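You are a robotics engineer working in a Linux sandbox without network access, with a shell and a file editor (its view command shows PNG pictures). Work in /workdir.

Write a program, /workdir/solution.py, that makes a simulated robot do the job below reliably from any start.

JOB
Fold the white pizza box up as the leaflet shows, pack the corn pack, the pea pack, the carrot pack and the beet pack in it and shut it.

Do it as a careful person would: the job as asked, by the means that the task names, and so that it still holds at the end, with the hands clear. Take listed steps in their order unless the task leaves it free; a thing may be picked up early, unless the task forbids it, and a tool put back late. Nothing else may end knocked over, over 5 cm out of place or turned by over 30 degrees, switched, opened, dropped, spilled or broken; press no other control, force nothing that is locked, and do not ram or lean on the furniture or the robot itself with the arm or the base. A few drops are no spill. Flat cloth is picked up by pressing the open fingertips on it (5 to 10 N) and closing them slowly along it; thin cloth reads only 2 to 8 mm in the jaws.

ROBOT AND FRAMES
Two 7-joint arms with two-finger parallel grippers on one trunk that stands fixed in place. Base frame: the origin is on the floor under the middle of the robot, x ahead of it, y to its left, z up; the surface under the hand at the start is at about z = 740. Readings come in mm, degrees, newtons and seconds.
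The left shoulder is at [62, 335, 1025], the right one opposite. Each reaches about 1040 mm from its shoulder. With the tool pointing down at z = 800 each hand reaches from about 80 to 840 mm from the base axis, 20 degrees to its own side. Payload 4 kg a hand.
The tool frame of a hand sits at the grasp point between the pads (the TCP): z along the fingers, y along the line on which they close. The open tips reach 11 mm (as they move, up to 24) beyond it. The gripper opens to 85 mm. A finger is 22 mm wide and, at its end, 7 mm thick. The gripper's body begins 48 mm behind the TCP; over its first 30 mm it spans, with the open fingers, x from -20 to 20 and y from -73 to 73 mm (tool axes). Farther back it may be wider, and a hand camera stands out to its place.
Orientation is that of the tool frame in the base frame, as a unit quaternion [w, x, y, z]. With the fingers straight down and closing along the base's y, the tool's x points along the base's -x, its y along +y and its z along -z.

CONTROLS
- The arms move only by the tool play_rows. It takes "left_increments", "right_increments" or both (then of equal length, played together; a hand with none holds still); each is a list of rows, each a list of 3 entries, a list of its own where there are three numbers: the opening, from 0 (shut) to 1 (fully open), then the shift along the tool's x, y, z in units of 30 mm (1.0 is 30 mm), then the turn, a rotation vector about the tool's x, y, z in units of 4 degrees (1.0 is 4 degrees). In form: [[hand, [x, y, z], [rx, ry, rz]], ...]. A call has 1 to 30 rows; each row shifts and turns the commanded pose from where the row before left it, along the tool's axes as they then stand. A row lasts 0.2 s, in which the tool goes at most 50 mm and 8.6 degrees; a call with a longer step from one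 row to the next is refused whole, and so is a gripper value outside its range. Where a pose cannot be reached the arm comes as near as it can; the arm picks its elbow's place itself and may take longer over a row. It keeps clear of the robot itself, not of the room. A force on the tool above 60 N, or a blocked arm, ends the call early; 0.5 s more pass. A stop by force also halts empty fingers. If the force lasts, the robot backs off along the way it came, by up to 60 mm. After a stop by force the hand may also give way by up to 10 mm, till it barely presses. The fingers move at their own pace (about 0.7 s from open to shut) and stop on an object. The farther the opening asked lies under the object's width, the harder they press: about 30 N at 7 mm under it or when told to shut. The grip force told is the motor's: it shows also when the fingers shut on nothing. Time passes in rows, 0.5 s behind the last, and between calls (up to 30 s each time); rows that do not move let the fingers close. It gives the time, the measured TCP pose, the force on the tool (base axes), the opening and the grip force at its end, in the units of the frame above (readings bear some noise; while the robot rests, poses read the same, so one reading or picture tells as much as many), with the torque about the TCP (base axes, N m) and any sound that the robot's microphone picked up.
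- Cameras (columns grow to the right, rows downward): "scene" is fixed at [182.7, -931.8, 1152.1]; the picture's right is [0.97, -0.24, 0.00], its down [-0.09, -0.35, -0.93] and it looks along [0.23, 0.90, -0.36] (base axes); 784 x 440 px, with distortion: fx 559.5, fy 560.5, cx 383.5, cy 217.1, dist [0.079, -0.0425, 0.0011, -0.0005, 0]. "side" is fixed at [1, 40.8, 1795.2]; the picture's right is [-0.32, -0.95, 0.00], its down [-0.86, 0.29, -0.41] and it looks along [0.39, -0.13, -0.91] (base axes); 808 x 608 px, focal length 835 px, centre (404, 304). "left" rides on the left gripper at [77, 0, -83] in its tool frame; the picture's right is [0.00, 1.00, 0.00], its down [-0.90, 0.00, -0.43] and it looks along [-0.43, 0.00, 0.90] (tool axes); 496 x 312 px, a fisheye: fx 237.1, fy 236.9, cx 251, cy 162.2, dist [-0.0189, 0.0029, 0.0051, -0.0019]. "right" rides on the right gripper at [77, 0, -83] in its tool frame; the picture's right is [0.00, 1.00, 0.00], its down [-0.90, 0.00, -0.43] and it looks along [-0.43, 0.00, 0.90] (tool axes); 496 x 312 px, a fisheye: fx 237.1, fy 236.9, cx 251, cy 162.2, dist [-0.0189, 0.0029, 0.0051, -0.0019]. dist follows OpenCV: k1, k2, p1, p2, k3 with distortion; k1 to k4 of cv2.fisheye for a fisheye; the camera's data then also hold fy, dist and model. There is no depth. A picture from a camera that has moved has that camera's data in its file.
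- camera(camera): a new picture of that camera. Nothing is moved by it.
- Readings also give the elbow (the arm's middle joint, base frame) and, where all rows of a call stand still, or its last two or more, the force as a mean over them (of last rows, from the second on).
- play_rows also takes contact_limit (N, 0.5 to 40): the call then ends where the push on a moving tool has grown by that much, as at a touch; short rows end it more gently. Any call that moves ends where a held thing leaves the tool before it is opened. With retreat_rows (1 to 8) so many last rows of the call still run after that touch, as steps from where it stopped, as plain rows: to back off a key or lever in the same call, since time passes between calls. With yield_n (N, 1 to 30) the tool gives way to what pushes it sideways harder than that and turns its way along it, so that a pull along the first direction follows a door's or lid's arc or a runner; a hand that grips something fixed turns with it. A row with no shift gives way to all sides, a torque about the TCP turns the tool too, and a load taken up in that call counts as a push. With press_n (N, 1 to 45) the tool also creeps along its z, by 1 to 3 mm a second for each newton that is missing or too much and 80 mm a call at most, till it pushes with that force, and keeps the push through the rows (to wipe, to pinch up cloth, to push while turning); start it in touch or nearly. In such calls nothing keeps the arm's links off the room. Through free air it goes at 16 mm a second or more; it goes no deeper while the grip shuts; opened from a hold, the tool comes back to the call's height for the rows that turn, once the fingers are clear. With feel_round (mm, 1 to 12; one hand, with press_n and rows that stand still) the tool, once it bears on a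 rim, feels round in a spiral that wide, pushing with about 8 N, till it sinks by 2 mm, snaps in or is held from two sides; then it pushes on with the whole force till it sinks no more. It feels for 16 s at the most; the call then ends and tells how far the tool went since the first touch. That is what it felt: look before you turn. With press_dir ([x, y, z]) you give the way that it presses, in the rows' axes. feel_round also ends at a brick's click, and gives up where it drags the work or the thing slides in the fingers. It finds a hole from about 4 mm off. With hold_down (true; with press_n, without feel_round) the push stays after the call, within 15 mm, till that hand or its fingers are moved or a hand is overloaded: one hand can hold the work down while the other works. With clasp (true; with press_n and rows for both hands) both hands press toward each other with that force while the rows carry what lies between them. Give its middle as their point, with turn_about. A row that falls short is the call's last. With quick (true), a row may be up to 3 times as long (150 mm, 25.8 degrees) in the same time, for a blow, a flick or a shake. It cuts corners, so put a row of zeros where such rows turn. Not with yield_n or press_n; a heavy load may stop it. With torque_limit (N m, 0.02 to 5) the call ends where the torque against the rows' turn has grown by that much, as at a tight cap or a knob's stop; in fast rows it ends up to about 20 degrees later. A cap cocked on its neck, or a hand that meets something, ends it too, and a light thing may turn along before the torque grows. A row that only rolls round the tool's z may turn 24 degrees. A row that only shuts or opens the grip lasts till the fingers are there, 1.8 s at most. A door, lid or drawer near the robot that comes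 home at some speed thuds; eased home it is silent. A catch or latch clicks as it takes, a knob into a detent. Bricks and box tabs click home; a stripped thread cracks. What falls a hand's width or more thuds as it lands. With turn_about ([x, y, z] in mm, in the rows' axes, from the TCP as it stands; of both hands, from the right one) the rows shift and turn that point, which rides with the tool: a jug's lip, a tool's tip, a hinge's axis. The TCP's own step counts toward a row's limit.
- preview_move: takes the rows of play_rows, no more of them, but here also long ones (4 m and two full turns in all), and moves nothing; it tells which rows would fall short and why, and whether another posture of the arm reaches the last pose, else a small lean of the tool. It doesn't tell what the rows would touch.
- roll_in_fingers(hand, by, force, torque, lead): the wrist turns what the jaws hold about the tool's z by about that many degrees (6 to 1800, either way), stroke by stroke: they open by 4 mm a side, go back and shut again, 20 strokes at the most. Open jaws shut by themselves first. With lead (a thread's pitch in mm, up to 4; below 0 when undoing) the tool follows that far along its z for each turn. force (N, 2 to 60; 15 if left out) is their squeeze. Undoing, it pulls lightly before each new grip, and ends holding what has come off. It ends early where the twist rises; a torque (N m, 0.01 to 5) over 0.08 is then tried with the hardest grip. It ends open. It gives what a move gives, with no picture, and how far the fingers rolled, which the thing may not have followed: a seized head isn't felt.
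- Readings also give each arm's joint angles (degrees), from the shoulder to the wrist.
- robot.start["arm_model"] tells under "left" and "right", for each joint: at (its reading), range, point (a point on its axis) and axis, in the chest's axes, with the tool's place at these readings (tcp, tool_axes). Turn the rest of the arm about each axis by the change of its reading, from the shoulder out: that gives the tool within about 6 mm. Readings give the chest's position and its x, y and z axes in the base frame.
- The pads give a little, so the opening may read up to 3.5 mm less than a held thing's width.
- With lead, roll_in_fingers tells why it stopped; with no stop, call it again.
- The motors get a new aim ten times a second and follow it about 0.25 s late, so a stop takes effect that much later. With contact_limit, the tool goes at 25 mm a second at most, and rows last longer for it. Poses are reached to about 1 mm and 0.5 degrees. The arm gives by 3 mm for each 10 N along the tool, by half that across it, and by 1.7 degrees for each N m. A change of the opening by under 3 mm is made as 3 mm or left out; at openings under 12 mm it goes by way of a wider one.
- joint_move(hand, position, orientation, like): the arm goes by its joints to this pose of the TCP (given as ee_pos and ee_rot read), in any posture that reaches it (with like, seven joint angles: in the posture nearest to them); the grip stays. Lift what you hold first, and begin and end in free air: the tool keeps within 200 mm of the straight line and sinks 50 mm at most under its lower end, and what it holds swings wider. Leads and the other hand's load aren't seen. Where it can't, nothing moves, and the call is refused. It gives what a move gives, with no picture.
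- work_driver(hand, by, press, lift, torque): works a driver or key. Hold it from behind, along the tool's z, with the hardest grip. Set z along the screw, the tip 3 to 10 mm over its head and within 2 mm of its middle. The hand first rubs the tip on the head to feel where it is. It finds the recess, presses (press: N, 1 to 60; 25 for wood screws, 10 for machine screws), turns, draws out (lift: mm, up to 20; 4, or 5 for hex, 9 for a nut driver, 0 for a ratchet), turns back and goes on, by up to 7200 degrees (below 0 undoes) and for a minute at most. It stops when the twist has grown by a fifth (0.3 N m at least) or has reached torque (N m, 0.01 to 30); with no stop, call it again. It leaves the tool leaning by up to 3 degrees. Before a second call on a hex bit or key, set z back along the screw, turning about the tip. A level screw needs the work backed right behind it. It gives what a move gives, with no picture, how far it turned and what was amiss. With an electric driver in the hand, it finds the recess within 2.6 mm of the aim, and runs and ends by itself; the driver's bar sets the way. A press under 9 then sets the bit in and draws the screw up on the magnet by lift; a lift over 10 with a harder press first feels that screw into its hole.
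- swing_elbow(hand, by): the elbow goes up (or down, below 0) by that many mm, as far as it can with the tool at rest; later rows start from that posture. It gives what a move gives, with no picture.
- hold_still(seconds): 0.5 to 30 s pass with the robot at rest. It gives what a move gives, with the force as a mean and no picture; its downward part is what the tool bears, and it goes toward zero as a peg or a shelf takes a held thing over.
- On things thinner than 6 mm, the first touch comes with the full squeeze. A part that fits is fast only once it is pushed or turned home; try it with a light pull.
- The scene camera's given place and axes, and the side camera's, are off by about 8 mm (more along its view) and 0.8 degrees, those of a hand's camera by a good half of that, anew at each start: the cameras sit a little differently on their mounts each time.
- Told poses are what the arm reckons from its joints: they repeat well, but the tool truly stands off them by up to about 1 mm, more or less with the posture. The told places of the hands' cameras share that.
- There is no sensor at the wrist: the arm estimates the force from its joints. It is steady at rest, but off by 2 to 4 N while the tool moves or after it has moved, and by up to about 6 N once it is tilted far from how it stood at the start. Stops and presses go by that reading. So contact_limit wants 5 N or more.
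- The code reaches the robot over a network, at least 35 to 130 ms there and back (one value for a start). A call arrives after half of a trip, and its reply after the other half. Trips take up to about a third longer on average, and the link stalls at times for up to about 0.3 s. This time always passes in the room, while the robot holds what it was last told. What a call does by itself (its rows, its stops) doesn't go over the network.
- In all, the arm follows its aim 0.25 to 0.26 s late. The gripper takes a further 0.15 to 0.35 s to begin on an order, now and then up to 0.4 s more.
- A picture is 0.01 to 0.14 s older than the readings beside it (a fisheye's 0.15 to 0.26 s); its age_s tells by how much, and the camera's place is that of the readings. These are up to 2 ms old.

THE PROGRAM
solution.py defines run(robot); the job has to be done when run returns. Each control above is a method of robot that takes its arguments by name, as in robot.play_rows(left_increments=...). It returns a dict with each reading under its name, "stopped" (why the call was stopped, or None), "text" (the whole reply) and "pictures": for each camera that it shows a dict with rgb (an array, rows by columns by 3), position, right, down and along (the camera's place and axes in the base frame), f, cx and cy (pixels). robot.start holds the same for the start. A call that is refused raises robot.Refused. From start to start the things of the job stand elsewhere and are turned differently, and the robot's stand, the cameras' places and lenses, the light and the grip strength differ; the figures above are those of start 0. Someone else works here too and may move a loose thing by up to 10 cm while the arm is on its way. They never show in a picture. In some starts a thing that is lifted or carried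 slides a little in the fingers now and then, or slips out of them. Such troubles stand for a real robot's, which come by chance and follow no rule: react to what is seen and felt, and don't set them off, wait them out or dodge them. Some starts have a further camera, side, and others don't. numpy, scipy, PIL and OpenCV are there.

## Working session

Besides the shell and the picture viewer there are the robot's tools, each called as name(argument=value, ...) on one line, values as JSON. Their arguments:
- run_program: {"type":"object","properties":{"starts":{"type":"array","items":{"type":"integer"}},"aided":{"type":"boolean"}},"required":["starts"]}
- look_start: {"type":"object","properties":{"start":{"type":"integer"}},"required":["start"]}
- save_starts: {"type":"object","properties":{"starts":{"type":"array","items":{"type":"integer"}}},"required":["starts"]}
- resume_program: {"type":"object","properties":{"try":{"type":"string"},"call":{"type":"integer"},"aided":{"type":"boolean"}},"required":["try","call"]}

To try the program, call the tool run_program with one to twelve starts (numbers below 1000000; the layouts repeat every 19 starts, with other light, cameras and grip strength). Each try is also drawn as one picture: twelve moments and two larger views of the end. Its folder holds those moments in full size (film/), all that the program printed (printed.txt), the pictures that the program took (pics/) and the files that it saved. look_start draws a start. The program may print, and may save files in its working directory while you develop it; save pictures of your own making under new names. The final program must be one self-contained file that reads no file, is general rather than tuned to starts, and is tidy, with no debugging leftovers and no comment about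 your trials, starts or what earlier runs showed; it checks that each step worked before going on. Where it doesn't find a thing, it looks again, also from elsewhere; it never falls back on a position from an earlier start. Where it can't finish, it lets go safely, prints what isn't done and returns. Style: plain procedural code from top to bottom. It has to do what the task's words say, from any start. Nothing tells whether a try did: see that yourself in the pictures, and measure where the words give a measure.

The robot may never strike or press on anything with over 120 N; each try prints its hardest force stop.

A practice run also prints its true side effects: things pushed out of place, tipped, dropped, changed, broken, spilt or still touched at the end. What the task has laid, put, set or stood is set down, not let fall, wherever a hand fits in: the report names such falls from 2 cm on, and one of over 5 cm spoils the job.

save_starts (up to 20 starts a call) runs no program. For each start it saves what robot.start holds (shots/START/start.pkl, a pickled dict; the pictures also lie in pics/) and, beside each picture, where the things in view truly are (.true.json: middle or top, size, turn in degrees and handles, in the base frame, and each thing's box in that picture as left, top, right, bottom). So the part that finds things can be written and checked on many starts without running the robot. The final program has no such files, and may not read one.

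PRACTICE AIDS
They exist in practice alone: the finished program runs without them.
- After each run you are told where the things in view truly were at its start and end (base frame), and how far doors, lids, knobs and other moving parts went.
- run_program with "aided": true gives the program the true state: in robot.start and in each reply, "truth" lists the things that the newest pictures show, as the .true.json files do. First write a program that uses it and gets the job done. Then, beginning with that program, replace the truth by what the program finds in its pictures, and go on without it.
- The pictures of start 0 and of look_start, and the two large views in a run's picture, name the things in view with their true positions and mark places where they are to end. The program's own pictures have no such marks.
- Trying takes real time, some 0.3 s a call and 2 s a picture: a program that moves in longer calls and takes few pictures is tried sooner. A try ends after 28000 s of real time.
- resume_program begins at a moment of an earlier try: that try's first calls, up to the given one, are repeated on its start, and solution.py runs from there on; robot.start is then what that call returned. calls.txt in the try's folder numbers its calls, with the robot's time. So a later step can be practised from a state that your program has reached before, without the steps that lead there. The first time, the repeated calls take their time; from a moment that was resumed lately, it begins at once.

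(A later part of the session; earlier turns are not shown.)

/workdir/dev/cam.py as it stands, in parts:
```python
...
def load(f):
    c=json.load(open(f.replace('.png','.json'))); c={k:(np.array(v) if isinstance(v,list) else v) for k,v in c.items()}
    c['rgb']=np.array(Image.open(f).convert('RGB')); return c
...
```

View /workdir/a.png

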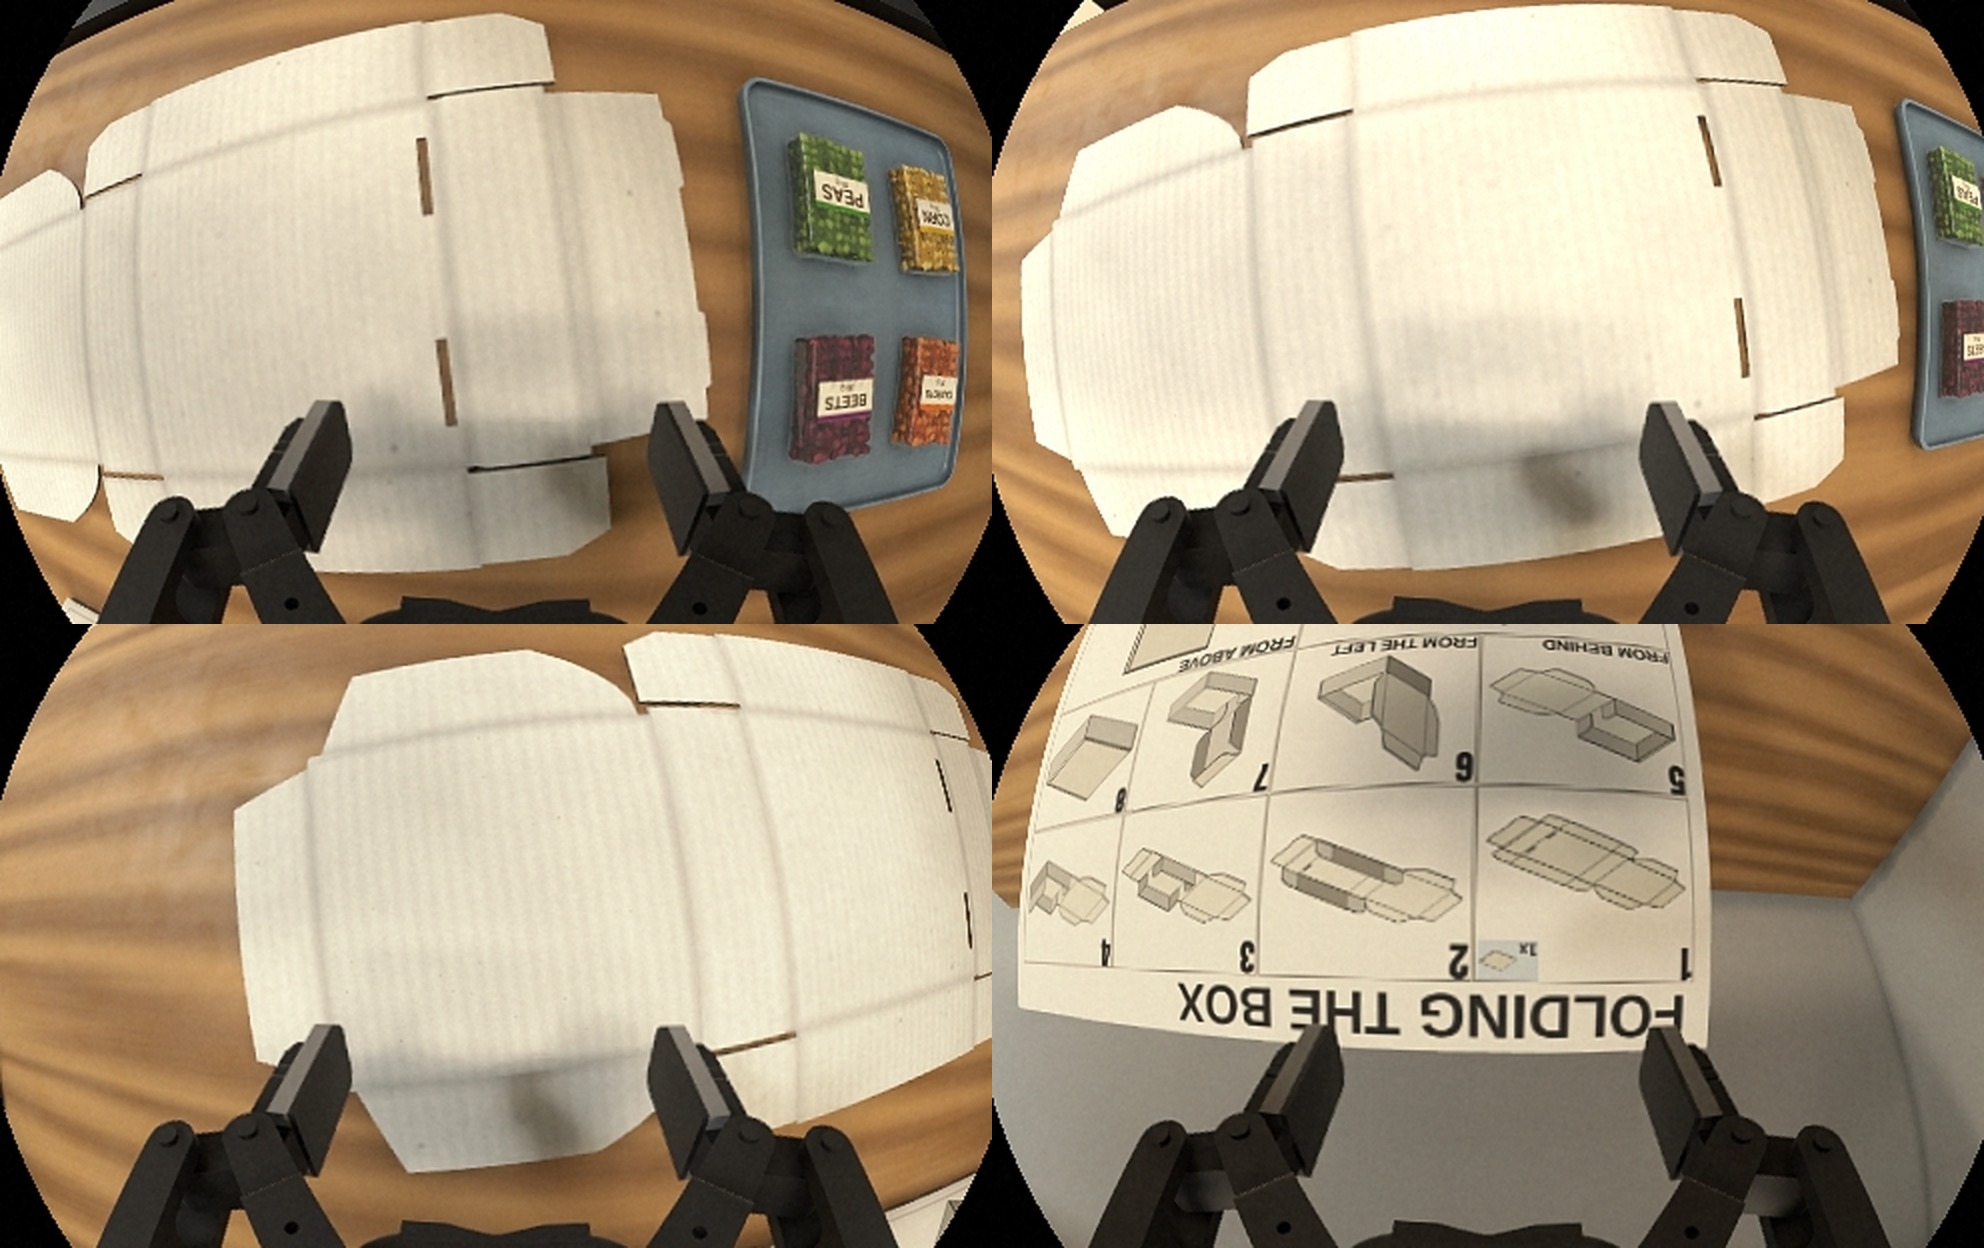

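```bash
cd /workdir; cat runs/012_start14/log.txt | sed 's/ FW=.*//; s/ q \[.*//' | paste -sd' ' | sed 's/ \([a-zA-Z0-9]* t=\)/\n\1/g; s/  */ /g; s/\.0\b//g' | cut -c1-200 | tail -32; ls runs/012_start14/pics | grep png | tr '\n' ' '
```

```text
 t=7.2 left pos [539.1 -14.8 767.1] err [ 1.1 0.2 17.1] F [-1.6 8.3 31.6] w 0 gf 33.3 T ([483, -72, 741], 180, 0) LS=0 RS=0 LF=0 RF=0 LB=0 down [0.7 0.3 0.6] [0. 0.1 0.4] RS 0 tip r,a [57.5 -1. ] [402
000_left.png 000_right.png 000_scene.png 000_side.png 005_side.png 048_scene.png 
```

```bash
cd /workdir; sed 's/ FW=.*//; s/ q \[.*//; s/  */ /g' runs/012_start14/log.txt | cut -c1-150 | tail -34
```

```text
 t=7.2 left pos [539.1 -14.8 767.1] err [ 1.1 0.2 17.1] F [-1.6 8.3 31.6] w 0.0 gf 33.3
 T ([483.0, -72.0, 741.0], 180.0, 0) LS=0 RS=0 LF=0 RF=0 LB=0
 down [0.7 0.3 0.6] [0. 0.1 0.4] RS 0.0 tip r,a [57.5 -1. ] [402.0, -72.0, 741.0] 75.1
 0 [-8.4 -2. 1.8] [-4.3 0.1 -0.4] RS -0.0 tip r,a [49. -1.7] [403.0, -73.0, 741.0] 76.3
 6 [-9.4 -1.1 -0.6] [-4.4 -0.7 -1.9] RS 3.1 tip r,a [48.3 1.5] [404.0, -73.0, 742.0] 76.3
 11 [-9.4 -1.8 -2.8] [-4.7 -1. -1.8] RS 7.2 tip r,a [49.1 5.7] [406.0, -73.0, 742.0] 76.0
 15 [-10.2 -0.8 -2.1] [-5.2 -1.4 -2.6] RS 9.0 tip r,a [48.3 7.7] [406.0, -74.0, 742.0] 76.3
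 19 [-10.3 -3.1 -2.5] [-5.2 -1.3 -2.4] RS 11.8 tip r,a [48. 10.9] [407.0, -74.0, 742.0] 76.3
 23 [-9.6 -2.9 -3. ] [-5.6 -1.1 -2.8] RS 14.1 tip r,a [47.6 13.5] [407.0, -74.0, 742.0] 76.3
 27 [-10.5 -2.7 -2.6] [-5.9 -1.2 -2.9] RS 16.1 tip r,a [48.3 16. ] [408.0, -74.0, 742.0] 76.3
 31 [-10.6 -1.7 -1.1] [-6.1 -1. -2.4] RS 19.9 tip r,a [48.2 19.7] [408.0, -74.0, 742.0] 76.3
 36 [-11.3 -2.2 -0.6] [-6. -1.1 -2.1] RS 23.7 tip r,a [47.6 23.9] [408.0, -74.0, 742.0] 76.8
 42 [-11.2 -2.1 -0.9] [-6.7 -1. -1.2] RS 28.5 tip r,a [47.8 29.1] [408.0, -74.0, 742.0] 76.8
 50 [-12.3 -2.2 2.5] [-7.1 -1.1 -0.9] RS 34.4 tip r,a [47.2 35.4] [408.0, -74.0, 741.0] 76.8
 rel [ 0.3 1.5 -0.8] [-0.3 0.1 -0.2] RS 12.1 tip r,a [61.8 2.2] [408.0, -74.0, 741.0] 75.1
 60 [-5.7 -1.1 1. ] [-2.4 0.2 0.2] RS 57.4 tip r,a [45.8 55.3] [408.0, -74.0, 741.0] 76.0
 rel [-0.2 0.1 -2.1] [0.2 1.1 0.3] RS 26.7 tip r,a [47.1 8.7] [408.0, -74.0, 741.0] 75.1
 75 [-4.4 -1.2 -0.5] [-1.7 0.4 0.3] RS 73.1 tip r,a [44.7 72.1] [408.0, -74.0, 741.0] 76.0
 rel [-0.5 -1.1 -0.6] [-0.2 0.2 -0.4] RS 35.3 tip r,a [47.9 2.7] [408.0, -74.0, 741.0] 75.1
 90 [-3.9 -0.3 0.8] [-0.8 0.6 0.6] RS 88.6 tip r,a [44.3 88.3] [408.0, -74.0, 741.0] 75.7
 rel [-0.5 0.2 -0.3] [-0.1 0.2 -0.3] RS 43.7 tip r,a [46.2 18.6] [408.0, -74.0, 741.0] 75.1
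 105 [-4.3 0.7 1.3] [-0.8 0.7 1. ] RS 102.8 tip r,a [ 44.3 103.1] [408.0, -75.0, 741.0] 75.7
 rel [-1. -0.4 -0.9] [ 0.3 0.4 -0.3] RS 51.8 tip r,a [44.6 35.2] [408.0, -75.0, 741.0] 75.1
 120 [-3.1 0.9 1.9] [0.4 0.6 0.7] RS 119.4 tip r,a [ 44.2 119.6] [408.0, -75.0, 741.0] 75.7
 rel [-1.4 -0.1 0. ] [ 0.4 0.6 -0.1] RS 60.5 tip r,a [43.8 52.5] [408.0, -75.0, 741.0] 75.1
 135 [-3.4 -0.4 1.9] [-0. 0.7 0.7] RS 134.3 tip r,a [ 43.8 134.2] [408.0, -75.0, 741.0] 75.7
 rel [-1. 0.3 -0.3] [-0. 0.3 -0.3] RS 70.9 tip r,a [43.5 69.1] [408.0, -75.0, 741.0] 75.1
 150 [-8.1 -2.1 8.8] [-3.3 0.9 3. ] RS 143.4 tip r,a [ 42.2 143.6] [408.0, -75.0, 741.0] 76.8
 rel [-1.5 -1.6 1.2] [ 0. 0.2 -0.6] RS 85.2 tip r,a [43. 84.3] [408.0, -75.0, 741.0] 75.1
 T 5s ([490.0, -74.0, 741.0], -179.0, 0) LS=0 RS=85 LF=0 RF=-5 LB=0 RB=-5
 T 20s ([490.0, -74.0, 741.0], -179.0, 0) LS=0 RS=85 LF=0 RF=-5 LB=0 RB=-5
```

```bash
cd /workdir/dev; python3 -c "
from arm import *
print(M['left']['range'],M['right']['range'])
for s in range(19):
    d=pickle.load(open(f'/workdir/shots/{s}/start.pkl','rb')); print(d['chest position'],end=' ')
"
cat > lib1.py <<'EOF'
import re
import numpy as np
import cv2
from scipy.spatial.transform import Rotation as Rot
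np.set_printoptions(suppress=True, precision=1, linewidth=200)
S = {}
HANDS = ('left', 'right')
U, V, Z = np.eye(3)
import builtins
def print(*a):
    with open('log.txt', 'a') as f:
        builtins.print(*a, file=f)

def init(robot):
    S['robot'] = robot
    S['T'] = {}
    note(robot.start)
    S['cmd'] = {h: (*pose(h), min(85., max(0., robot.start[h + '_gripper_width']))) for h in HANDS}

def note(r):
    if 'left_ee_pos' in r:
        S['r'] = r
    for t in r.get('truth', []) or []:
        S['T'][t['name'].replace('white pizza box', 'box')] = t
    return r

def pose(h):
    w, x, y, z = S['r'][h + '_ee_rot']
    return np.array(S['r'][h + '_ee_pos'], float), Rot.from_quat([x, y, z, w]).as_matrix()

def force(h):
    return np.array(S['r'][h + '_ft_force'])

def unit(v):
    return np.array(v, float) / np.linalg.norm(v)

def frame(z, x):
    z = unit(z); x = np.array(x, float); x = unit(x - z * (x @ z))
    return np.column_stack([x, np.cross(z, x), z])

def rot(axis, deg):
    return Rot.from_rotvec(unit(axis) * np.radians(deg)).as_matrix()

def cs(r, a):
    return r * np.cos(np.radians(a)), r * np.sin(np.radians(a))

def reach(w):
    return float(np.interp(w, [0, 10, 20, 30, 40, 50, 60, 70, 85], [24, 24.1, 24, 23.4, 22.5, 21, 18.9, 16.2, 11]))

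def plan(h, way, step=45., turn=8.):
    p, R, w = S['cmd'][h]
    out = []
    for q, Q, x in way:
        x = w if x is None else x
        rv = Rot.from_matrix(R.T @ Q).as_rotvec()
        n = int(max(1, np.ceil(np.linalg.norm(q - p) / step), np.ceil(np.degrees(np.linalg.norm(rv)) / turn)))
        out += [(p + (q - p) * i / n, R @ Rot.from_rotvec(rv * i / n).as_matrix(), x) for i in range(1, n + 1)]
        p, R, w = q, Q, x
    return out

def play(plans, rest=0, **kw):
    n = max(map(len, plans.values())) + rest
    plans = {h: v + v[-1:] * (n - len(v)) for h, v in plans.items()}
    i = 0
    while i < n:
        rows = {}
        for h, v in plans.items():
            rows[h + '_increments'] = []
            for q, Q, w in v[i:i + 30]:
                p, R, _ = S['cmd'][h]
                d, rv = R.T @ (q - p), np.degrees(Rot.from_matrix(R.T @ Q).as_rotvec())
                k = 1 / max(1, np.linalg.norm(d) / 49, np.linalg.norm(rv) / 8.5)
                rows[h + '_increments'].append([float(w / 85), (k * d / 30).tolist(), (k * rv / 4).tolist()])
                S['cmd'][h] = (p + k * (q - p), R @ Rot.from_rotvec(np.radians(k * rv)).as_matrix(), w)
        r = note(S['robot'].play_rows(**rows, **kw))
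        m = re.search(r'(?im)^.*(sound|click|thud|crack).*$', r['text'])
        if m: print('  SOUND', m.group(0)[:150])
        if r['stopped']:
            print('  stopped:', r['stopped'][:110])
            for h in plans: S['cmd'][h] = (*pose(h), S['cmd'][h][2])
            if 'left the tool' not in r['stopped']: break
            i += int(re.search(r'row (\d+)', r['stopped']).group(1)) - 1
        else:
            i += 30
    return r

def go(h, *way, step=45., turn=8., **kw):
    return play({h: plan(h, way, step, turn)}, **kw)

def grip(h, mm, **kw):
    return go(h, (*S['cmd'][h][:2], mm), **kw)

def look(cam):
    return note(S['robot'].camera(camera=cam))['pictures'][cam]

SHORT = {'box left side':'LS','box right side':'RS','box left front ear':'LF','box right front ear':'RF','box left back ear':'LB','box right back ear':'RB','box front wall':'FW','box wall top':'WT','box inner wall':'IW','box back wall':'BW','box lid':'LID','box left lid wing':'LW','box right lid wing':'RW','box lid flap':'FL'}
def tru():
    T = {t['name'].replace('white pizza box', 'box'): t for t in S['r'].get('truth') or []}
    b = T.get('box'); now = {s: round(T[n]['now']) for n, s in SHORT.items() if n in T}
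    if b: now['box'] = '%d,%d,%d/%d/%d' % (*b['centre'], b['yaw'], b['tilt'])
    old = S.setdefault('old', {})
    t = ' '.join('%s=%s' % (k, v) for k, v in now.items() if old.get(k, 0) != v)
    old.update(now)
    return t

def st(h, tag, q=False):
    B = S['box'][1]; f = lambda v: ','.join('%.1f' % x for x in v)
    print(tag, h[0], 'F', f(B.T @ force(h)), 'e', f(B.T @ (pose(h)[0] - S['cmd'][h][0])), 'w', S['r'][h + '_gripper_width'],
          np.array(S['r'][h + '_joint angles']).round().astype(int) if q else '', tru())

def box():
    b = S['T']['box']; c = np.array(b['centre']); c[2] = 740
    S['box'] = (c, rot(Z, b['yaw']))

def W(p, R, o=(0, 0, 24), w=None):
    c, B = S['box']
    R = B @ R
    return (c + B @ np.array(p, float) - R @ np.array(o, float), R, w)

def where(h, o):
    c, B = S['box']; p, R = pose(h)
    return B.T @ (p + R @ np.array(o, float) - c)

def tool(cam, lean_to=(1, 0, 0), lean=0):
    return rot(np.cross(Z, lean_to), lean) @ frame(-Z, cam)

CUT = {'right': -160., 'left': -245.}
def azim(h, R):
    z = R[:, 2]; ax = np.cross(z, -Z)
    x = R[:, 0] if np.linalg.norm(ax) < 1e-6 else rot(ax, np.degrees(np.arccos(-z[2]))) @ R[:, 0]
    return (np.degrees(np.arctan2(x[1], x[0])) - CUT[h]) % 360 + CUT[h]

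def route(h, tgt, top):
    p, R, _ = S['cmd'][h]; q, Q, w = tgt
    a0, a1 = azim(h, R), azim(h, Q)
    p1 = np.r_[p[:2], max(p[2], 740 + top)]; q1 = np.r_[q[:2], max(q[2], 740 + top)]
    way = [(p1, R, None)]
    n = int(abs(a1 - a0) // 80)
    for i in range(n):
        f = (i + 1) / (n + 1); a = np.radians(a0 + f * (a1 - a0))
        way.append((p1 + f * (q1 - p1), frame(-Z, [np.cos(a), np.sin(a), 0]), w))
    return plan(h, way + [(q1, Q, w), tgt])

def travel(top=120, **tgt):
    play({h: route(h, t, top) for h, t in tgt.items()}, rest=1)
    for h, t in tgt.items():
        if np.linalg.norm(pose(h)[0] - t[0]) > 5: st(h, 'SHORT', True); raise SystemError('short')

def home():
    for h, y, like in (('right', -300, [5, 5, 0, 100, 0, 65, -5]), ('left', 150, [30, 10, 0, 95, 0, 70, -30])):
        p, R = pose(h)
        go(h, (np.r_[min(p[0], 450), p[1], 1080], R, None))
        note(S['robot'].joint_move(hand=h, position=[400, y, 1080], orientation=[0, 1, 0, 0], like=like))
        S['cmd'][h] = (*pose(h), 85)

def hold(h, u, v, lean=25, push=40, top=120):
    d = -V if h == 'left' else V
    R = tool(V, d, lean); o = (11 if h == 'right' else -11, 0, 24)
    travel(top, **{h: W([u, v, 8], R, o, 0)})
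    go(h, W([u, v, 0], R, o), W(np.array([u, v, 0]) + push * (-.55 * Z + .2 * R[:, 2] * R[2, 2] * 0), R, o), step=6); st(h, 'hold', True)

EOF
cat > e4.py <<'EOF'
def side(h, s, test):
    out = s * U; org = 81.5 * out - 30 * V
    def at(r, z, tilt, w=75):
        R = tool(V, out, tilt)
        return W(org + r * out + z * Z, R, (0, np.sign(R[:, 1] @ out) * w / 2, reach(w)), w)
    tip = lambda: where(h, (0, np.sign(tool(V)[:, 1] @ out) * 37.5, reach(75))) - org
    travel(**{h: at(56, 10, 3)})
    go(h, at(56, -3, 3), step=4); st(h, 'table', True); print(tip())
    org = org + Z * tip()[2]
    go(h, at(56, 0, 3), at(44, 0, 3), step=4); st(h, 'touch'); print(tip())
    org = org + out * (tip() @ out - 49.3)
    go(h, at(41.5, 0, 3), *[at(*cs(41.5 - min(3, a / 4), a), 3 + a / 4) for a in range(6, 49, 6)], step=6); st(h, 'lifted')
    go(h, at(*cs(42, 52), 15), at(*cs(43, 60), 15), at(*cs(43, 72), 15), step=8)
    grip(h, 20); st(h, 'closed', True)
    for top, wait in test:
        go(h, *[at(*cs(41, a), 20, 20) for a in (100, 115, 125, top)], step=8, rest=2); st(h, 'over%d' % top)
        if wait: note(S['robot'].hold_still(seconds=wait)); st(h, 'waited')
        go(h, *[at(*cs(41, a), 10, 20) for a in (110, 90, 65)], step=15, rest=2); st(h, 'rel')
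    go(h, at(18, 75, 10, 20))

def run(robot):
    init(robot); box(); home()
    hold('right', -12, 55); box()
    side('left', 1, [(135, 0), (135, 0), (135, 30), (145, 0), (152, 0), (160, 0), (170, 0)])
    look('left'); look('scene')
    travel(left=W([0, -130, 130], tool(V), w=75))
    hold('right', 12, 55, top=30); box()
    side('left', -1, [(152, 0)])
    look('left'); look('scene'); look('side')
EOF
cat lib1.py e4.py > ../solution.py
```

```text
[[-175.0, 175.0], [-126.0, 126.0], [-175.0, 175.0], [2.0, 145.0], [-175.0, 175.0], [-117.0, 117.0], [-175.0, 175.0]] [[-175.0, 175.0], [-126.0, 126.0], [-175.0, 175.0], [2.0, 145.0], [-175.0, 175.0], [-117.0, 117.0], [-175.0, 175.0]]
[0.2, -0.1, 1024.6] [-0.1, 0.0, 1024.9] [0.0, -0.1, 1024.6] [-0.0, -0.1, 1024.8] [-0.0, -0.0, 1024.8] [0.0, -0.2, 1024.8] [-0.0, 0.1, 1024.8] [-0.1, -0.0, 1024.9] [0.2, -0.2, 1024.8] [-0.0, -0.1, 1024.9] [-0.0, 0.1, 1024.9] [-0.1, -0.1, 1024.8] [-0.0, -0.1, 1024.8] [0.0, 0.1, 1024.9] [-0.0, 0.2, 1024.8] [0.1, -0.0, 1024.8] [-0.0, -0.1, 1024.9] [0.1, -0.1, 1024.8] [0.0, -0.1, 1024.9] 
```

run_program(starts=[0], aided=true)

```text
start 0: the program ran to its end; ended at 120 s after 45 calls; force stops 2, the hardest at 68 N; side effects: sampler is still touched; picture: runs/015_start0/film.png
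truly, at the start (base frame, mm): white pizza box middle [387.0, -125.0, 741.0], turned -173.0 degrees; corn pack middle [336.0, 221.0, 753.0], turned -88.0 degrees; white pizza box inside top [387.0, -127.0, 743.0], turned -173.0 degrees; pea pack middle [334.0, 143.0, 753.0], turned -93.0 degrees; carrot pack middle [432.0, 219.0, 753.0], turned -95.0 degrees; beet pack middle [430.0, 141.0, 753.0], turned -89.0 degrees; white pizza box left side middle [493.0, -112.0, 741.0], turned to -0.0 degrees (shut 90.0, open 0.0); white pizza box left front ear middle [478.0, 0.0, 741.0], turned to -0.0 degrees (shut 90.0, open 0.0); white pizza box front wall middle [373.0, -14.0, 741.0], turned to -0.0 degrees (shut 90.0, open 0.0); white pizza box wall top middle [369.0, 14.0, 741.0], turned to -0.0 degrees (shut 90.0, open 0.0); box folding leaflet middle [701.0, -128.0, 873.0], turned -91.0 degrees; white pizza box left back ear middle [507.0, -222.0, 741.0], turned to 0.0 degrees (shut 90.0, open 0.0); white pizza box back wall middle [401.0, -236.0, 741.0], turned to -0.0 degrees (shut 90.0, open 0.0); white pizza box inner wall middle [365.0, 42.0, 741.0], turned to 0.0 degrees (shut 90.0, open 0.0); white pizza box right side middle [281.0, -139.0, 741.0], turned to -0.0 degrees (shut 90.0, open 0.0); white pizza box right front ear middle [267.0, -27.0, 741.0], turned to -0.0 degrees (shut 90.0, open 0.0)
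truly, at the end (base frame, mm): white pizza box middle [386.0, -129.0, 741.0], turned -173.0 degrees; corn pack middle [336.0, 221.0, 753.0], turned -88.0 degrees; white pizza box inside top [386.0, -130.0, 743.0], turned -173.0 degrees; pea pack middle [334.0, 143.0, 753.0], turned -93.0 degrees; carrot pack middle [432.0, 219.0, 753.0], turned -95.0 degrees; beet pack middle [430.0, 141.0, 753.0], turned -89.0 degrees; white pizza box back wall middle [400.0, -240.0, 741.0], turned to 0.0 degrees (shut 90.0, open 0.0); white pizza box left side middle [492.0, -115.0, 742.0], turned to 0.9 degrees (shut 90.0, open 0.0); white pizza box right side middle [280.0, -142.0, 742.0], turned to 1.1 degrees (shut 90.0, open 0.0); white pizza box right back ear middle [294.0, -252.0, 742.0], turned to 0.0 degrees (shut 90.0, open 0.0); white pizza box left front ear middle [477.0, -4.0, 742.0], turned to 0.0 degrees (shut 90.0, open 0.0); white pizza box left back ear middle [505.0, -226.0, 742.0], turned to 0.0 degrees (shut 90.0, open 0.0); white pizza box front wall middle [372.0, -18.0, 742.0], turned to 0.0 degrees (shut 90.0, open 0.0); white pizza box lid middle [413.0, -345.0, 741.0], turned to -0.0 degrees (shut 90.0, open 0.0); white pizza box wall top middle [368.0, 10.0, 742.0], turned to -0.0 degrees (shut 90.0, open 0.0); white pizza box right front ear middle [266.0, -30.0, 742.0], turned to -0.0 degrees (shut 90.0, open 0.0)
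truly, parts that move: white pizza box left side turns from 90 (shut) to 0 (open) degrees: -0 at the start, -0 to 0.9 on the way, 0.9 at the end; white pizza box left front ear turns from 90 (shut) to 0 (open) degrees: -0 at the start, -0 to -0 on the way, 0 at the end; white pizza box front wall turns from 90 (shut) to 0 (open) degrees: -0 at the start, -0 to -0 on the way, 0 at the end; white pizza box wall top turns from 90 (shut) to 0 (open) degrees: -0 at the start, -0 to -0 on the way, -0 at the end; white pizza box left back ear turns from 90 (shut) to 0 (open) degrees: 0 at the start, 0 to 0 on the way, 0 at the end; white pizza box back wall turns from 90 (shut) to 0 (open) degrees: -0 at the start, -0 to -0 on the way, 0 at the end; white pizza box inner wall turns from 90 (shut) to 0 (open) degrees: 0 at the start, 0 to 0 on the way, -0 at the end; white pizza box right side turns from 90 (shut) to 0 (open) degrees: -0 at the start, -0 to 1.1 on the way, 1.1 at the end
```

```bash
cd /workdir; ./lg
```

```text
  stopped: stopped in row 6 (right hand): the force on the tool passed its limit at 61 N (the readings are from after the
hold r F -2.3,1.4,1.3 e 0.0,0.0,0.0 w 0.0 [ -4  40 -10 123 -48  26 -42] box=387,-125,741/-173/0
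table l F 1.7,-1.8,5.3 e 0.5,0.1,3.0 w 75.9 [ 56  47 -13  98  20  37   1] 
[56.6  0.1  0.2]
touch l F 4.4,-1.4,0.5 e 1.4,-0.5,0.1 w 75.9  box=389,-125,741/-173/0
[45.5 -0.6  0.3]
lifted l F 0.6,-0.8,-0.6 e -0.0,-0.2,0.8 w 75.2  RS=1 box=397,-126,741/-175/0
closed l F 1.0,-0.0,-0.6 e 0.3,-0.4,-0.1 w 20.5 [64 41 -4 99 28 40 -6] 
over135 l F 0.4,-0.7,1.7 e 0.2,-0.3,0.0 w 20.5  
rel l F 0.1,-0.0,1.0 e -0.1,-0.0,0.6 w 20.5  
over135 l F 1.5,-0.8,-0.3 e 0.7,-0.1,0.2 w 20.5  
rel l F -0.0,-1.0,-0.1 e 0.4,-0.6,-0.4 w 20.5  
over135 l F 0.1,0.3,0.9 e -0.0,-0.7,0.1 w 20.5  
waited l F 0.0,0.3,0.7 e 0.1,-0.6,0.2 w 20.5  
rel l F -0.5,-1.0,0.0 e 0.6,-0.2,0.2 w 20.5  
over145 l F 1.8,-1.1,1.2 e 0.4,-0.2,-0.5 w 20.5  box=396,-126,741/-175/0
rel l F -0.4,-1.3,0.2 e 0.6,-0.6,0.1 w 20.5  
over152 l F 0.6,-0.5,0.8 e 0.2,0.1,-0.8 w 20.5  
rel l F 0.7,0.0,0.7 e 0.8,0.1,0.1 w 20.5  
over160 l F 0.8,-0.3,0.8 e 0.2,0.0,-0.7 w 20.5  
rel l F -0.5,0.6,-0.7 e 0.2,-0.2,-0.4 w 20.5  
over170 l F 0.7,0.7,-0.1 e 0.4,-0.5,-1.1 w 20.5  
rel l F 0.1,0.5,-0.5 e 0.1,-0.0,-1.2 w 20.5  
  stopped: stopped in row 6 (right hand): the force on the tool passed its limit at 68 N (the readings are from after the
hold r F -0.6,1.5,5.0 e 0.0,0.0,0.0 w 0.0 [ -6  40 -12 128 -50  23 -38] box=396,-127,741/-175/0
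table l F -0.7,-1.8,5.1 e -1.2,0.6,2.7 w 75.9 [ 35  60 -18  67  16  57  32] box=396,-126,741/-175/0
[-57.4   0.6   0.1]
touch l F -6.5,-1.4,1.0 e -3.4,-1.0,-0.1 w 75.9  box=394,-127,741/-174/0
[-47.6  -1.2   0.3]
lifted l F -0.5,-0.9,-2.5 e 0.4,0.0,-1.2 w 75.2  LS=1 box=386,-129,741/-173/0
closed l F -0.4,-0.8,-2.0 e 0.1,0.2,-0.7 w 20.0 [ 31  60 -23  61   9  72  36] 
over152 l F 0.0,-1.0,-0.8 e -0.2,0.6,-1.1 w 20.0  
rel l F 2.1,-0.9,-1.3 e 0.1,-0.3,-0.8 w 20.0  
```

```bash
cd /workdir/dev; python3 - <<'EOF'
s=open('lib1.py').read()
i=s.index("    go(h, W([u, v, 0], R, o), W(np")
s=s[:i]+'''    go(h, W([u, v, -4], R, o), step=6)
    press(h, -Z, push); st(h, 'hold', True)

def press(h, d, want):
    for _ in range(3):
        p, R, _ = S['cmd'][h]
        f = -force(h) @ d
        if abs(f - want) < .1 * want: break
        give = np.clip((p - pose(h)[0]) @ d / f, .3, .6) if f > 4 else .3
        go(h, (p + d * (want - f) * give, R, None), step=5)

'''
open('lib1.py','w').write(s)
EOF
cat lib1.py e4.py > ../solution.py
```

```text
(no output)
```

run_program(starts=[0], aided=true)

```text
start 0: the program ran to its end; ended at 121 s after 48 calls; force stops 0; side effects: sampler is still touched; picture: runs/016_start0/film.png
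truly, at the start (base frame, mm): white pizza box middle [387.0, -125.0, 741.0], turned -173.0 degrees; corn pack middle [336.0, 221.0, 753.0], turned -88.0 degrees; white pizza box inside top [387.0, -127.0, 743.0], turned -173.0 degrees; pea pack middle [334.0, 143.0, 753.0], turned -93.0 degrees; carrot pack middle [432.0, 219.0, 753.0], turned -95.0 degrees; beet pack middle [430.0, 141.0, 753.0], turned -89.0 degrees; white pizza box left side middle [493.0, -112.0, 741.0], turned to -0.0 degrees (shut 90.0, open 0.0); white pizza box left front ear middle [478.0, 0.0, 741.0], turned to -0.0 degrees (shut 90.0, open 0.0); white pizza box front wall middle [373.0, -14.0, 741.0], turned to -0.0 degrees (shut 90.0, open 0.0); white pizza box wall top middle [369.0, 14.0, 741.0], turned to -0.0 degrees (shut 90.0, open 0.0); box folding leaflet middle [701.0, -128.0, 873.0], turned -91.0 degrees; white pizza box left back ear middle [507.0, -222.0, 741.0], turned to 0.0 degrees (shut 90.0, open 0.0); white pizza box back wall middle [401.0, -236.0, 741.0], turned to -0.0 degrees (shut 90.0, open 0.0); white pizza box inner wall middle [365.0, 42.0, 741.0], turned to 0.0 degrees (shut 90.0, open 0.0); white pizza box right side middle [281.0, -139.0, 741.0], turned to -0.0 degrees (shut 90.0, open 0.0); white pizza box right front ear middle [267.0, -27.0, 741.0], turned to -0.0 degrees (shut 90.0, open 0.0)
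truly, at the end (base frame, mm): white pizza box middle [387.0, -124.0, 741.0], turned -172.0 degrees; corn pack middle [336.0, 221.0, 753.0], turned -88.0 degrees; white pizza box inside top [387.0, -126.0, 743.0], turned -172.0 degrees; pea pack middle [334.0, 143.0, 753.0], turned -93.0 degrees; carrot pack middle [432.0, 219.0, 753.0], turned -95.0 degrees; beet pack middle [430.0, 141.0, 753.0], turned -89.0 degrees; white pizza box back wall middle [402.0, -235.0, 742.0], turned to 0.0 degrees (shut 90.0, open 0.0); white pizza box left side middle [475.0, -112.0, 766.0], turned to 72.5 degrees (shut 90.0, open 0.0); white pizza box left front ear middle [462.0, -1.0, 765.0], turned to -2.8 degrees (shut 90.0, open 0.0); white pizza box right back ear middle [296.0, -249.0, 742.0], turned to 0.0 degrees (shut 90.0, open 0.0); white pizza box right side middle [281.0, -139.0, 742.0], turned to 0.1 degrees (shut 90.0, open 0.0); white pizza box left back ear middle [492.0, -222.0, 765.0], turned to -2.8 degrees (shut 90.0, open 0.0); white pizza box front wall middle [372.0, -13.0, 742.0], turned to 0.0 degrees (shut 90.0, open 0.0); white pizza box lid middle [416.0, -341.0, 742.0], turned to -0.0 degrees (shut 90.0, open 0.0); white pizza box wall top middle [368.0, 15.0, 742.0], turned to -0.0 degrees (shut 90.0, open 0.0); white pizza box right lid wing middle [321.0, -357.0, 742.0], turned to 0.0 degrees (shut 90.0, open 0.0)
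truly, parts that move: white pizza box left side turns from 90 (shut) to 0 (open) degrees: -0 at the start, -0 to 142.5 on the way, 72.5 at the end; white pizza box left front ear turns from 90 (shut) to 0 (open) degrees: -0 at the start, -15.8 to -0 on the way, -2.8 at the end; white pizza box front wall turns from 90 (shut) to 0 (open) degrees: -0 at the start, -0 to -0 on the way, 0 at the end; white pizza box wall top turns from 90 (shut) to 0 (open) degrees: -0 at the start, -0 to -0 on the way, -0 at the end; white pizza box left back ear turns from 90 (shut) to 0 (open) degrees: 0 at the start, -15.7 to 0.1 on the way, -2.8 at the end; white pizza box back wall turns from 90 (shut) to 0 (open) degrees: -0 at the start, -0 to -0 on the way, 0 at the end; white pizza box inner wall turns from 90 (shut) to 0 (open) degrees: 0 at the start, 0 to 0 on the way, -0 at the end; white pizza box right side turns from 90 (shut) to 0 (open) degrees: -0 at the start, -0 to 0.1 on the way, 0.1 at the end
```

```bash
cd /workdir; ./lg
```

```text
hold r F 2.4,1.9,36.9 e -0.5,0.6,14.4 w 0.0 [ -4  40 -10 123 -47  26 -42] box=387,-125,741/-173/0
table l F 0.9,-1.6,6.4 e 2.4,-1.1,2.7 w 76.4 [ 55  47 -15  98  22  37   0] 
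[58.5 -1.4 -0.1]
touch l F 4.8,-1.1,1.8 e 4.0,-0.9,-0.0 w 76.4  
[48.1 -1.2  0.2]
lifted l F 1.1,-0.1,0.0 e 1.1,-0.8,0.4 w 75.2  box=390,-125,741/-173/0
closed l F 0.7,0.1,0.3 e 1.7,-0.9,0.1 w 20.5 [64 41 -6 99 29 40 -8] 
over135 l F 2.1,-0.5,1.8 e 1.7,-0.8,-0.3 w 20.5  
rel l F 1.0,-0.9,0.5 e 1.6,-0.9,0.1 w 20.5  
over135 l F 1.3,-0.6,0.5 e 2.0,-0.8,-0.2 w 20.5  
rel l F 0.2,-0.5,-0.6 e 2.1,-1.2,-0.2 w 20.5  
over135 l F 0.7,0.0,1.1 e 1.8,-0.9,-1.0 w 20.5  
waited l F 0.5,0.0,1.0 e 2.0,-0.9,-1.1 w 20.5  box=390,-124,741/-173/0
rel l F -0.0,-0.4,-0.1 e 2.2,-0.9,-0.7 w 20.5  
over145 l F 1.2,-0.2,0.9 e 2.1,-1.0,-0.6 w 20.5  
rel l F 0.1,-1.1,-0.2 e 2.1,-0.8,-0.8 w 20.5  
over152 l F 1.5,0.2,0.6 e 2.1,-1.1,-0.8 w 20.5  
rel l F -0.0,-1.0,0.1 e 2.8,-0.8,-1.5 w 20.5  
over160 l F 1.8,-0.4,0.8 e 2.4,-0.7,-1.2 w 20.5  
rel l F -1.1,-0.4,-0.6 e 2.6,-1.1,-0.7 w 20.5  
over170 l F 0.7,0.1,1.3 e 2.0,-0.6,-2.1 w 20.5  
rel l F 0.5,-1.0,0.9 e 1.9,-0.9,-1.2 w 20.5  
hold r F 2.0,1.9,40.7 e -0.6,0.8,14.7 w 0.0 [ -6  40 -13 127 -50  23 -39] box=389,-125,741/-173/0
table l F -0.4,-2.1,6.4 e 0.6,-0.0,2.5 w 75.9 [ 34  58 -18  70  16  56  29] 
[-55.6  -0.   -0.1]
touch l F -11.2,1.3,0.7 e -5.6,-0.1,-0.2 w 76.8  
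[-49.8  -0.2   0.5]
lifted l F -12.6,-1.4,1.5 e -9.1,-2.5,1.7 w 77.5  LS=38 box=387,-124,741/-172/0
closed l F -1.1,-0.4,2.5 e 0.2,-0.5,-0.3 w 20.5 [ 30  58 -24  64   9  70  34] LS=112
over152 l F -6.1,-2.5,11.0 e -4.3,-0.5,6.0 w 20.5  LS=142 LF=-16 LB=-16
rel l F 2.1,-0.9,-1.5 e 2.0,-0.3,-1.8 w 20.0  LS=72 LF=-3 LB=-3
```

```bash
cd /workdir/dev; cat > e4.py <<'EOF'
def side(h, s, test, fine=False):
    out = s * U; org = 81.5 * out - 30 * V
    def at(r, z, tilt, w=75):
        R = tool(V, out, tilt)
        return W(org + r * out + z * Z, R, (0, np.sign(R[:, 1] @ out) * w / 2, reach(w)), w)
    tip = lambda: where(h, (0, np.sign(tool(V)[:, 1] @ out) * 37.5, reach(75))) - org
    tilt = lambda: round(-np.degrees(S['box'][1].T @ pose(h)[1][:, 2] @ out), 1)
    travel(**{h: at(56, 10, 3)})
    go(h, at(56, 4, 3), rest=2); org = org - (tip() - 56 * out - 4 * Z); f0 = force(h); st(h, 'air')
    go(h, at(56, -2, 3), step=4); st(h, 'table'); print(tip(), tilt())
    go(h, at(56, -.3, 3), at(45, -.3, 3), step=4); st(h, 'touch'); print(tip(), tilt())
    f = (force(h) - f0) @ S['box'][1] @ out
    r0 = 45 - (12 - f) * .55
    go(h, at(r0, -.8, 3), step=4); st(h, 'pre'); print(tip(), tilt(), r0)
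    if fine:
        for a in (2, 4, 6, 9, 12):
            go(h, at(*cs(r0 - min(3, a / 4), a), 3 + a / 4)); st(h, 'a%d' % a); print(tip(), tilt())
    go(h, *[at(*cs(r0 - min(3, a / 4), a), 3 + a / 4) for a in range(18 if fine else 6, 49, 6)], step=6); st(h, 'lifted')
    box()
    go(h, at(*cs(42, 52), 15), at(*cs(43, 60), 15), at(*cs(43, 72), 15), step=8)
    grip(h, 20); st(h, 'closed')
    for top, wait in test:
        go(h, *[at(*cs(41, a), 20, 20) for a in (100, 115, 125, top)], step=8, rest=2); st(h, 'over%d' % top)
        if wait: note(S['robot'].hold_still(seconds=wait)); st(h, 'waited')
        go(h, *[at(*cs(41, a), 10, 20) for a in (110, 90, 65)], step=15 if wait != 1 else 2, rest=2); st(h, 'rel')
    go(h, at(18, 75, 10, 20))

def run(robot):
    init(robot); box(); home()
    hold('right', -12, 55); box()
    side('left', 1, [(135, 0), (135, 1), (135, 30)], True)
    travel(left=W([0, -130, 130], tool(V), w=75))
    hold('right', 12, 55, top=30); box()
    side('left', -1, [(140, 0)])
    travel(left=W([0, -130, 130], tool(V), w=0))
    look('left'); look('scene'); look('side')
EOF
cat lib1.py e4.py > ../solution.py
```

```text
(no output)
```

run_program(starts=[0], aided=true)

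```text
start 0: the program ran to its end; ended at 115 s after 49 calls; force stops 0; side effects: sampler is still touched; picture: runs/017_start0/film.png
truly, at the start (base frame, mm): white pizza box middle [387.0, -125.0, 741.0], turned -173.0 degrees; corn pack middle [336.0, 221.0, 753.0], turned -88.0 degrees; white pizza box inside top [387.0, -127.0, 743.0], turned -173.0 degrees; pea pack middle [334.0, 143.0, 753.0], turned -93.0 degrees; carrot pack middle [432.0, 219.0, 753.0], turned -95.0 degrees; beet pack middle [430.0, 141.0, 753.0], turned -89.0 degrees; white pizza box left side middle [493.0, -112.0, 741.0], turned to -0.0 degrees (shut 90.0, open 0.0); white pizza box left front ear middle [478.0, 0.0, 741.0], turned to -0.0 degrees (shut 90.0, open 0.0); white pizza box front wall middle [373.0, -14.0, 741.0], turned to -0.0 degrees (shut 90.0, open 0.0); white pizza box wall top middle [369.0, 14.0, 741.0], turned to -0.0 degrees (shut 90.0, open 0.0); box folding leaflet middle [701.0, -128.0, 873.0], turned -91.0 degrees; white pizza box left back ear middle [507.0, -222.0, 741.0], turned to 0.0 degrees (shut 90.0, open 0.0); white pizza box back wall middle [401.0, -236.0, 741.0], turned to -0.0 degrees (shut 90.0, open 0.0); white pizza box inner wall middle [365.0, 42.0, 741.0], turned to 0.0 degrees (shut 90.0, open 0.0); white pizza box right side middle [281.0, -139.0, 741.0], turned to -0.0 degrees (shut 90.0, open 0.0); white pizza box right front ear middle [267.0, -27.0, 741.0], turned to -0.0 degrees (shut 90.0, open 0.0)
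truly, at the end (base frame, mm): white pizza box middle [388.0, -124.0, 741.0], turned -173.0 degrees; corn pack middle [336.0, 221.0, 753.0], turned -88.0 degrees; white pizza box inside top [389.0, -126.0, 743.0], turned -173.0 degrees; pea pack middle [334.0, 143.0, 753.0], turned -93.0 degrees; carrot pack middle [432.0, 219.0, 753.0], turned -95.0 degrees; beet pack middle [430.0, 141.0, 753.0], turned -89.0 degrees; white pizza box back wall middle [403.0, -235.0, 742.0], turned to 0.0 degrees (shut 90.0, open 0.0); white pizza box right side middle [304.0, -135.0, 766.0], turned to 80.5 degrees (shut 90.0, open 0.0); white pizza box right back ear middle [317.0, -245.0, 766.0], turned to -1.3 degrees (shut 90.0, open 0.0); white pizza box left side middle [478.0, -113.0, 765.0], turned to 70.0 degrees (shut 90.0, open 0.0); white pizza box left back ear middle [492.0, -223.0, 765.0], turned to -1.1 degrees (shut 90.0, open 0.0); white pizza box wall top middle [371.0, 15.0, 742.0], turned to -0.0 degrees (shut 90.0, open 0.0); white pizza box front wall middle [374.0, -13.0, 742.0], turned to 0.0 degrees (shut 90.0, open 0.0); white pizza box right front ear middle [289.0, -23.0, 766.0], turned to -1.3 degrees (shut 90.0, open 0.0); white pizza box inner wall middle [367.0, 43.0, 742.0], turned to -0.0 degrees (shut 90.0, open 0.0); white pizza box left front ear middle [464.0, -1.0, 765.0], turned to -1.1 degrees (shut 90.0, open 0.0)
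truly, parts that move: white pizza box left side turns from 90 (shut) to 0 (open) degrees: -0 at the start, -0 to 136.3 on the way, 70 at the end; white pizza box left front ear turns from 90 (shut) to 0 (open) degrees: -0 at the start, -3.3 to -0 on the way, -1.1 at the end; white pizza box front wall turns from 90 (shut) to 0 (open) degrees: -0 at the start, -0 to -0 on the way, 0 at the end; white pizza box wall top turns from 90 (shut) to 0 (open) degrees: -0 at the start, -0 to -0 on the way, -0 at the end; white pizza box left back ear turns from 90 (shut) to 0 (open) degrees: 0 at the start, -3.3 to 0 on the way, -1.1 at the end; white pizza box back wall turns from 90 (shut) to 0 (open) degrees: -0 at the start, -0 to -0 on the way, 0 at the end; white pizza box inner wall turns from 90 (shut) to 0 (open) degrees: 0 at the start, 0 to 0 on the way, -0 at the end; white pizza box right side turns from 90 (shut) to 0 (open) degrees: -0 at the start, -0 to 135.3 on the way, 80.5 at the end
```

```bash
cd /workdir; ./lg
```

```text
hold r F 1.9,1.2,39.5 e -0.2,0.0,16.4 w 0.0 [ -4  40 -10 123 -48  26 -42] box=387,-125,741/-173/0
air l F 1.0,0.1,-0.5 e 0.4,-0.3,0.7 w 75.2  
table l F 0.9,-0.6,4.4 e 0.0,-0.6,2.8 w 75.9  
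[56.  -0.7  0.7] 3.2
touch l F 5.7,0.6,1.9 e 3.0,0.3,1.1 w 76.4  
[48.   0.2  0.9] 2.8
pre l F 10.0,-0.0,2.7 e 6.2,0.1,1.0 w 77.3  
[47.3 -0.1  0.4] 2.6 40.98487271641266
a2 l F 9.4,1.0,0.0 e 5.9,-0.3,-0.7 w 76.8  box=388,-125,741/-173/0
[46.4 -0.6  1. ] 3.1
a4 l F 9.4,0.4,-1.0 e 6.2,-0.8,-1.6 w 76.8  RS=1
[46.2 -1.   1.5] 3.6
a6 l F 9.5,-0.3,-1.9 e 6.2,-0.7,-1.6 w 76.8  RS=3 box=389,-125,741/-173/0
[45.6 -1.   2.8] 4.1
a9 l F 9.9,-1.2,-2.2 e 6.7,-1.0,-1.2 w 77.3  RS=5
[45.  -1.3  5. ] 4.9
a12 l F 10.3,-1.4,-2.3 e 7.0,-1.0,-1.4 w 77.3  RS=7
[44.3 -1.4  6.8] 5.5
lifted l F 12.2,-5.1,2.1 e 8.0,-1.2,-0.0 w 77.5  RS=33 box=391,-124,741/-174/0
closed l F 2.9,-0.4,3.0 e 0.5,-0.3,1.2 w 20.0  RS=112
over135 l F 4.8,-2.1,4.5 e 1.2,-0.7,1.7 w 20.0  RS=135
rel l F -0.1,-0.6,0.3 e -0.2,-0.7,0.7 w 19.6  RS=69 RF=-1 RB=-1
over135 l F 3.5,-2.3,3.8 e 1.1,-0.2,1.4 w 20.5  RS=135
waited l F 3.4,-2.3,4.0 e 1.0,-0.2,1.3 w 20.5  
rel l F 1.1,-0.0,-0.1 e 0.2,-0.6,-0.1 w 19.6  RS=76
over135 l F 3.8,-2.1,5.9 e 0.9,-0.5,1.0 w 20.0  RS=135 RF=-2 RB=-2
waited l F 3.3,-2.2,5.6 e 0.7,-0.5,0.9 w 20.0  
rel l F -0.4,-0.2,-0.5 e 0.6,-0.2,-0.5 w 19.6  RS=80 RF=-1 RB=-1
hold r F 1.0,1.6,38.5 e -0.5,-0.5,14.3 w 0.0 [ -6  40 -13 127 -51  23 -39] box=390,-125,741/-174/0
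air l F -0.4,-0.6,0.8 e 0.6,0.6,1.2 w 75.7  
table l F 1.1,-0.6,4.1 e -0.9,0.9,2.9 w 75.9  
[-57.1   0.9   1.2] 2.5
touch l F -7.4,1.5,-1.2 e -3.9,0.5,1.6 w 76.8  
[-49.1   0.4   1.6] 2.4
pre l F -9.7,2.1,-0.2 e -6.2,0.3,1.8 w 77.3  
[-48.7   0.3   1.5] 2.2 42.26356885442199
lifted l F -9.4,-2.3,1.9 e -8.1,-1.3,3.2 w 77.5  LS=39 box=389,-124,741/-173/0
closed l F -2.0,-0.4,2.5 e -0.9,-0.2,1.7 w 20.5  LS=112 box=388,-124,741/-173/0
over140 l F -4.5,-2.1,3.9 e -3.4,0.2,3.7 w 20.5  LS=136 LF=-3 LB=-3
rel l F 1.0,-0.6,-1.2 e 0.8,0.5,0.3 w 20.0  LS=70 LF=-1 LB=-1
```

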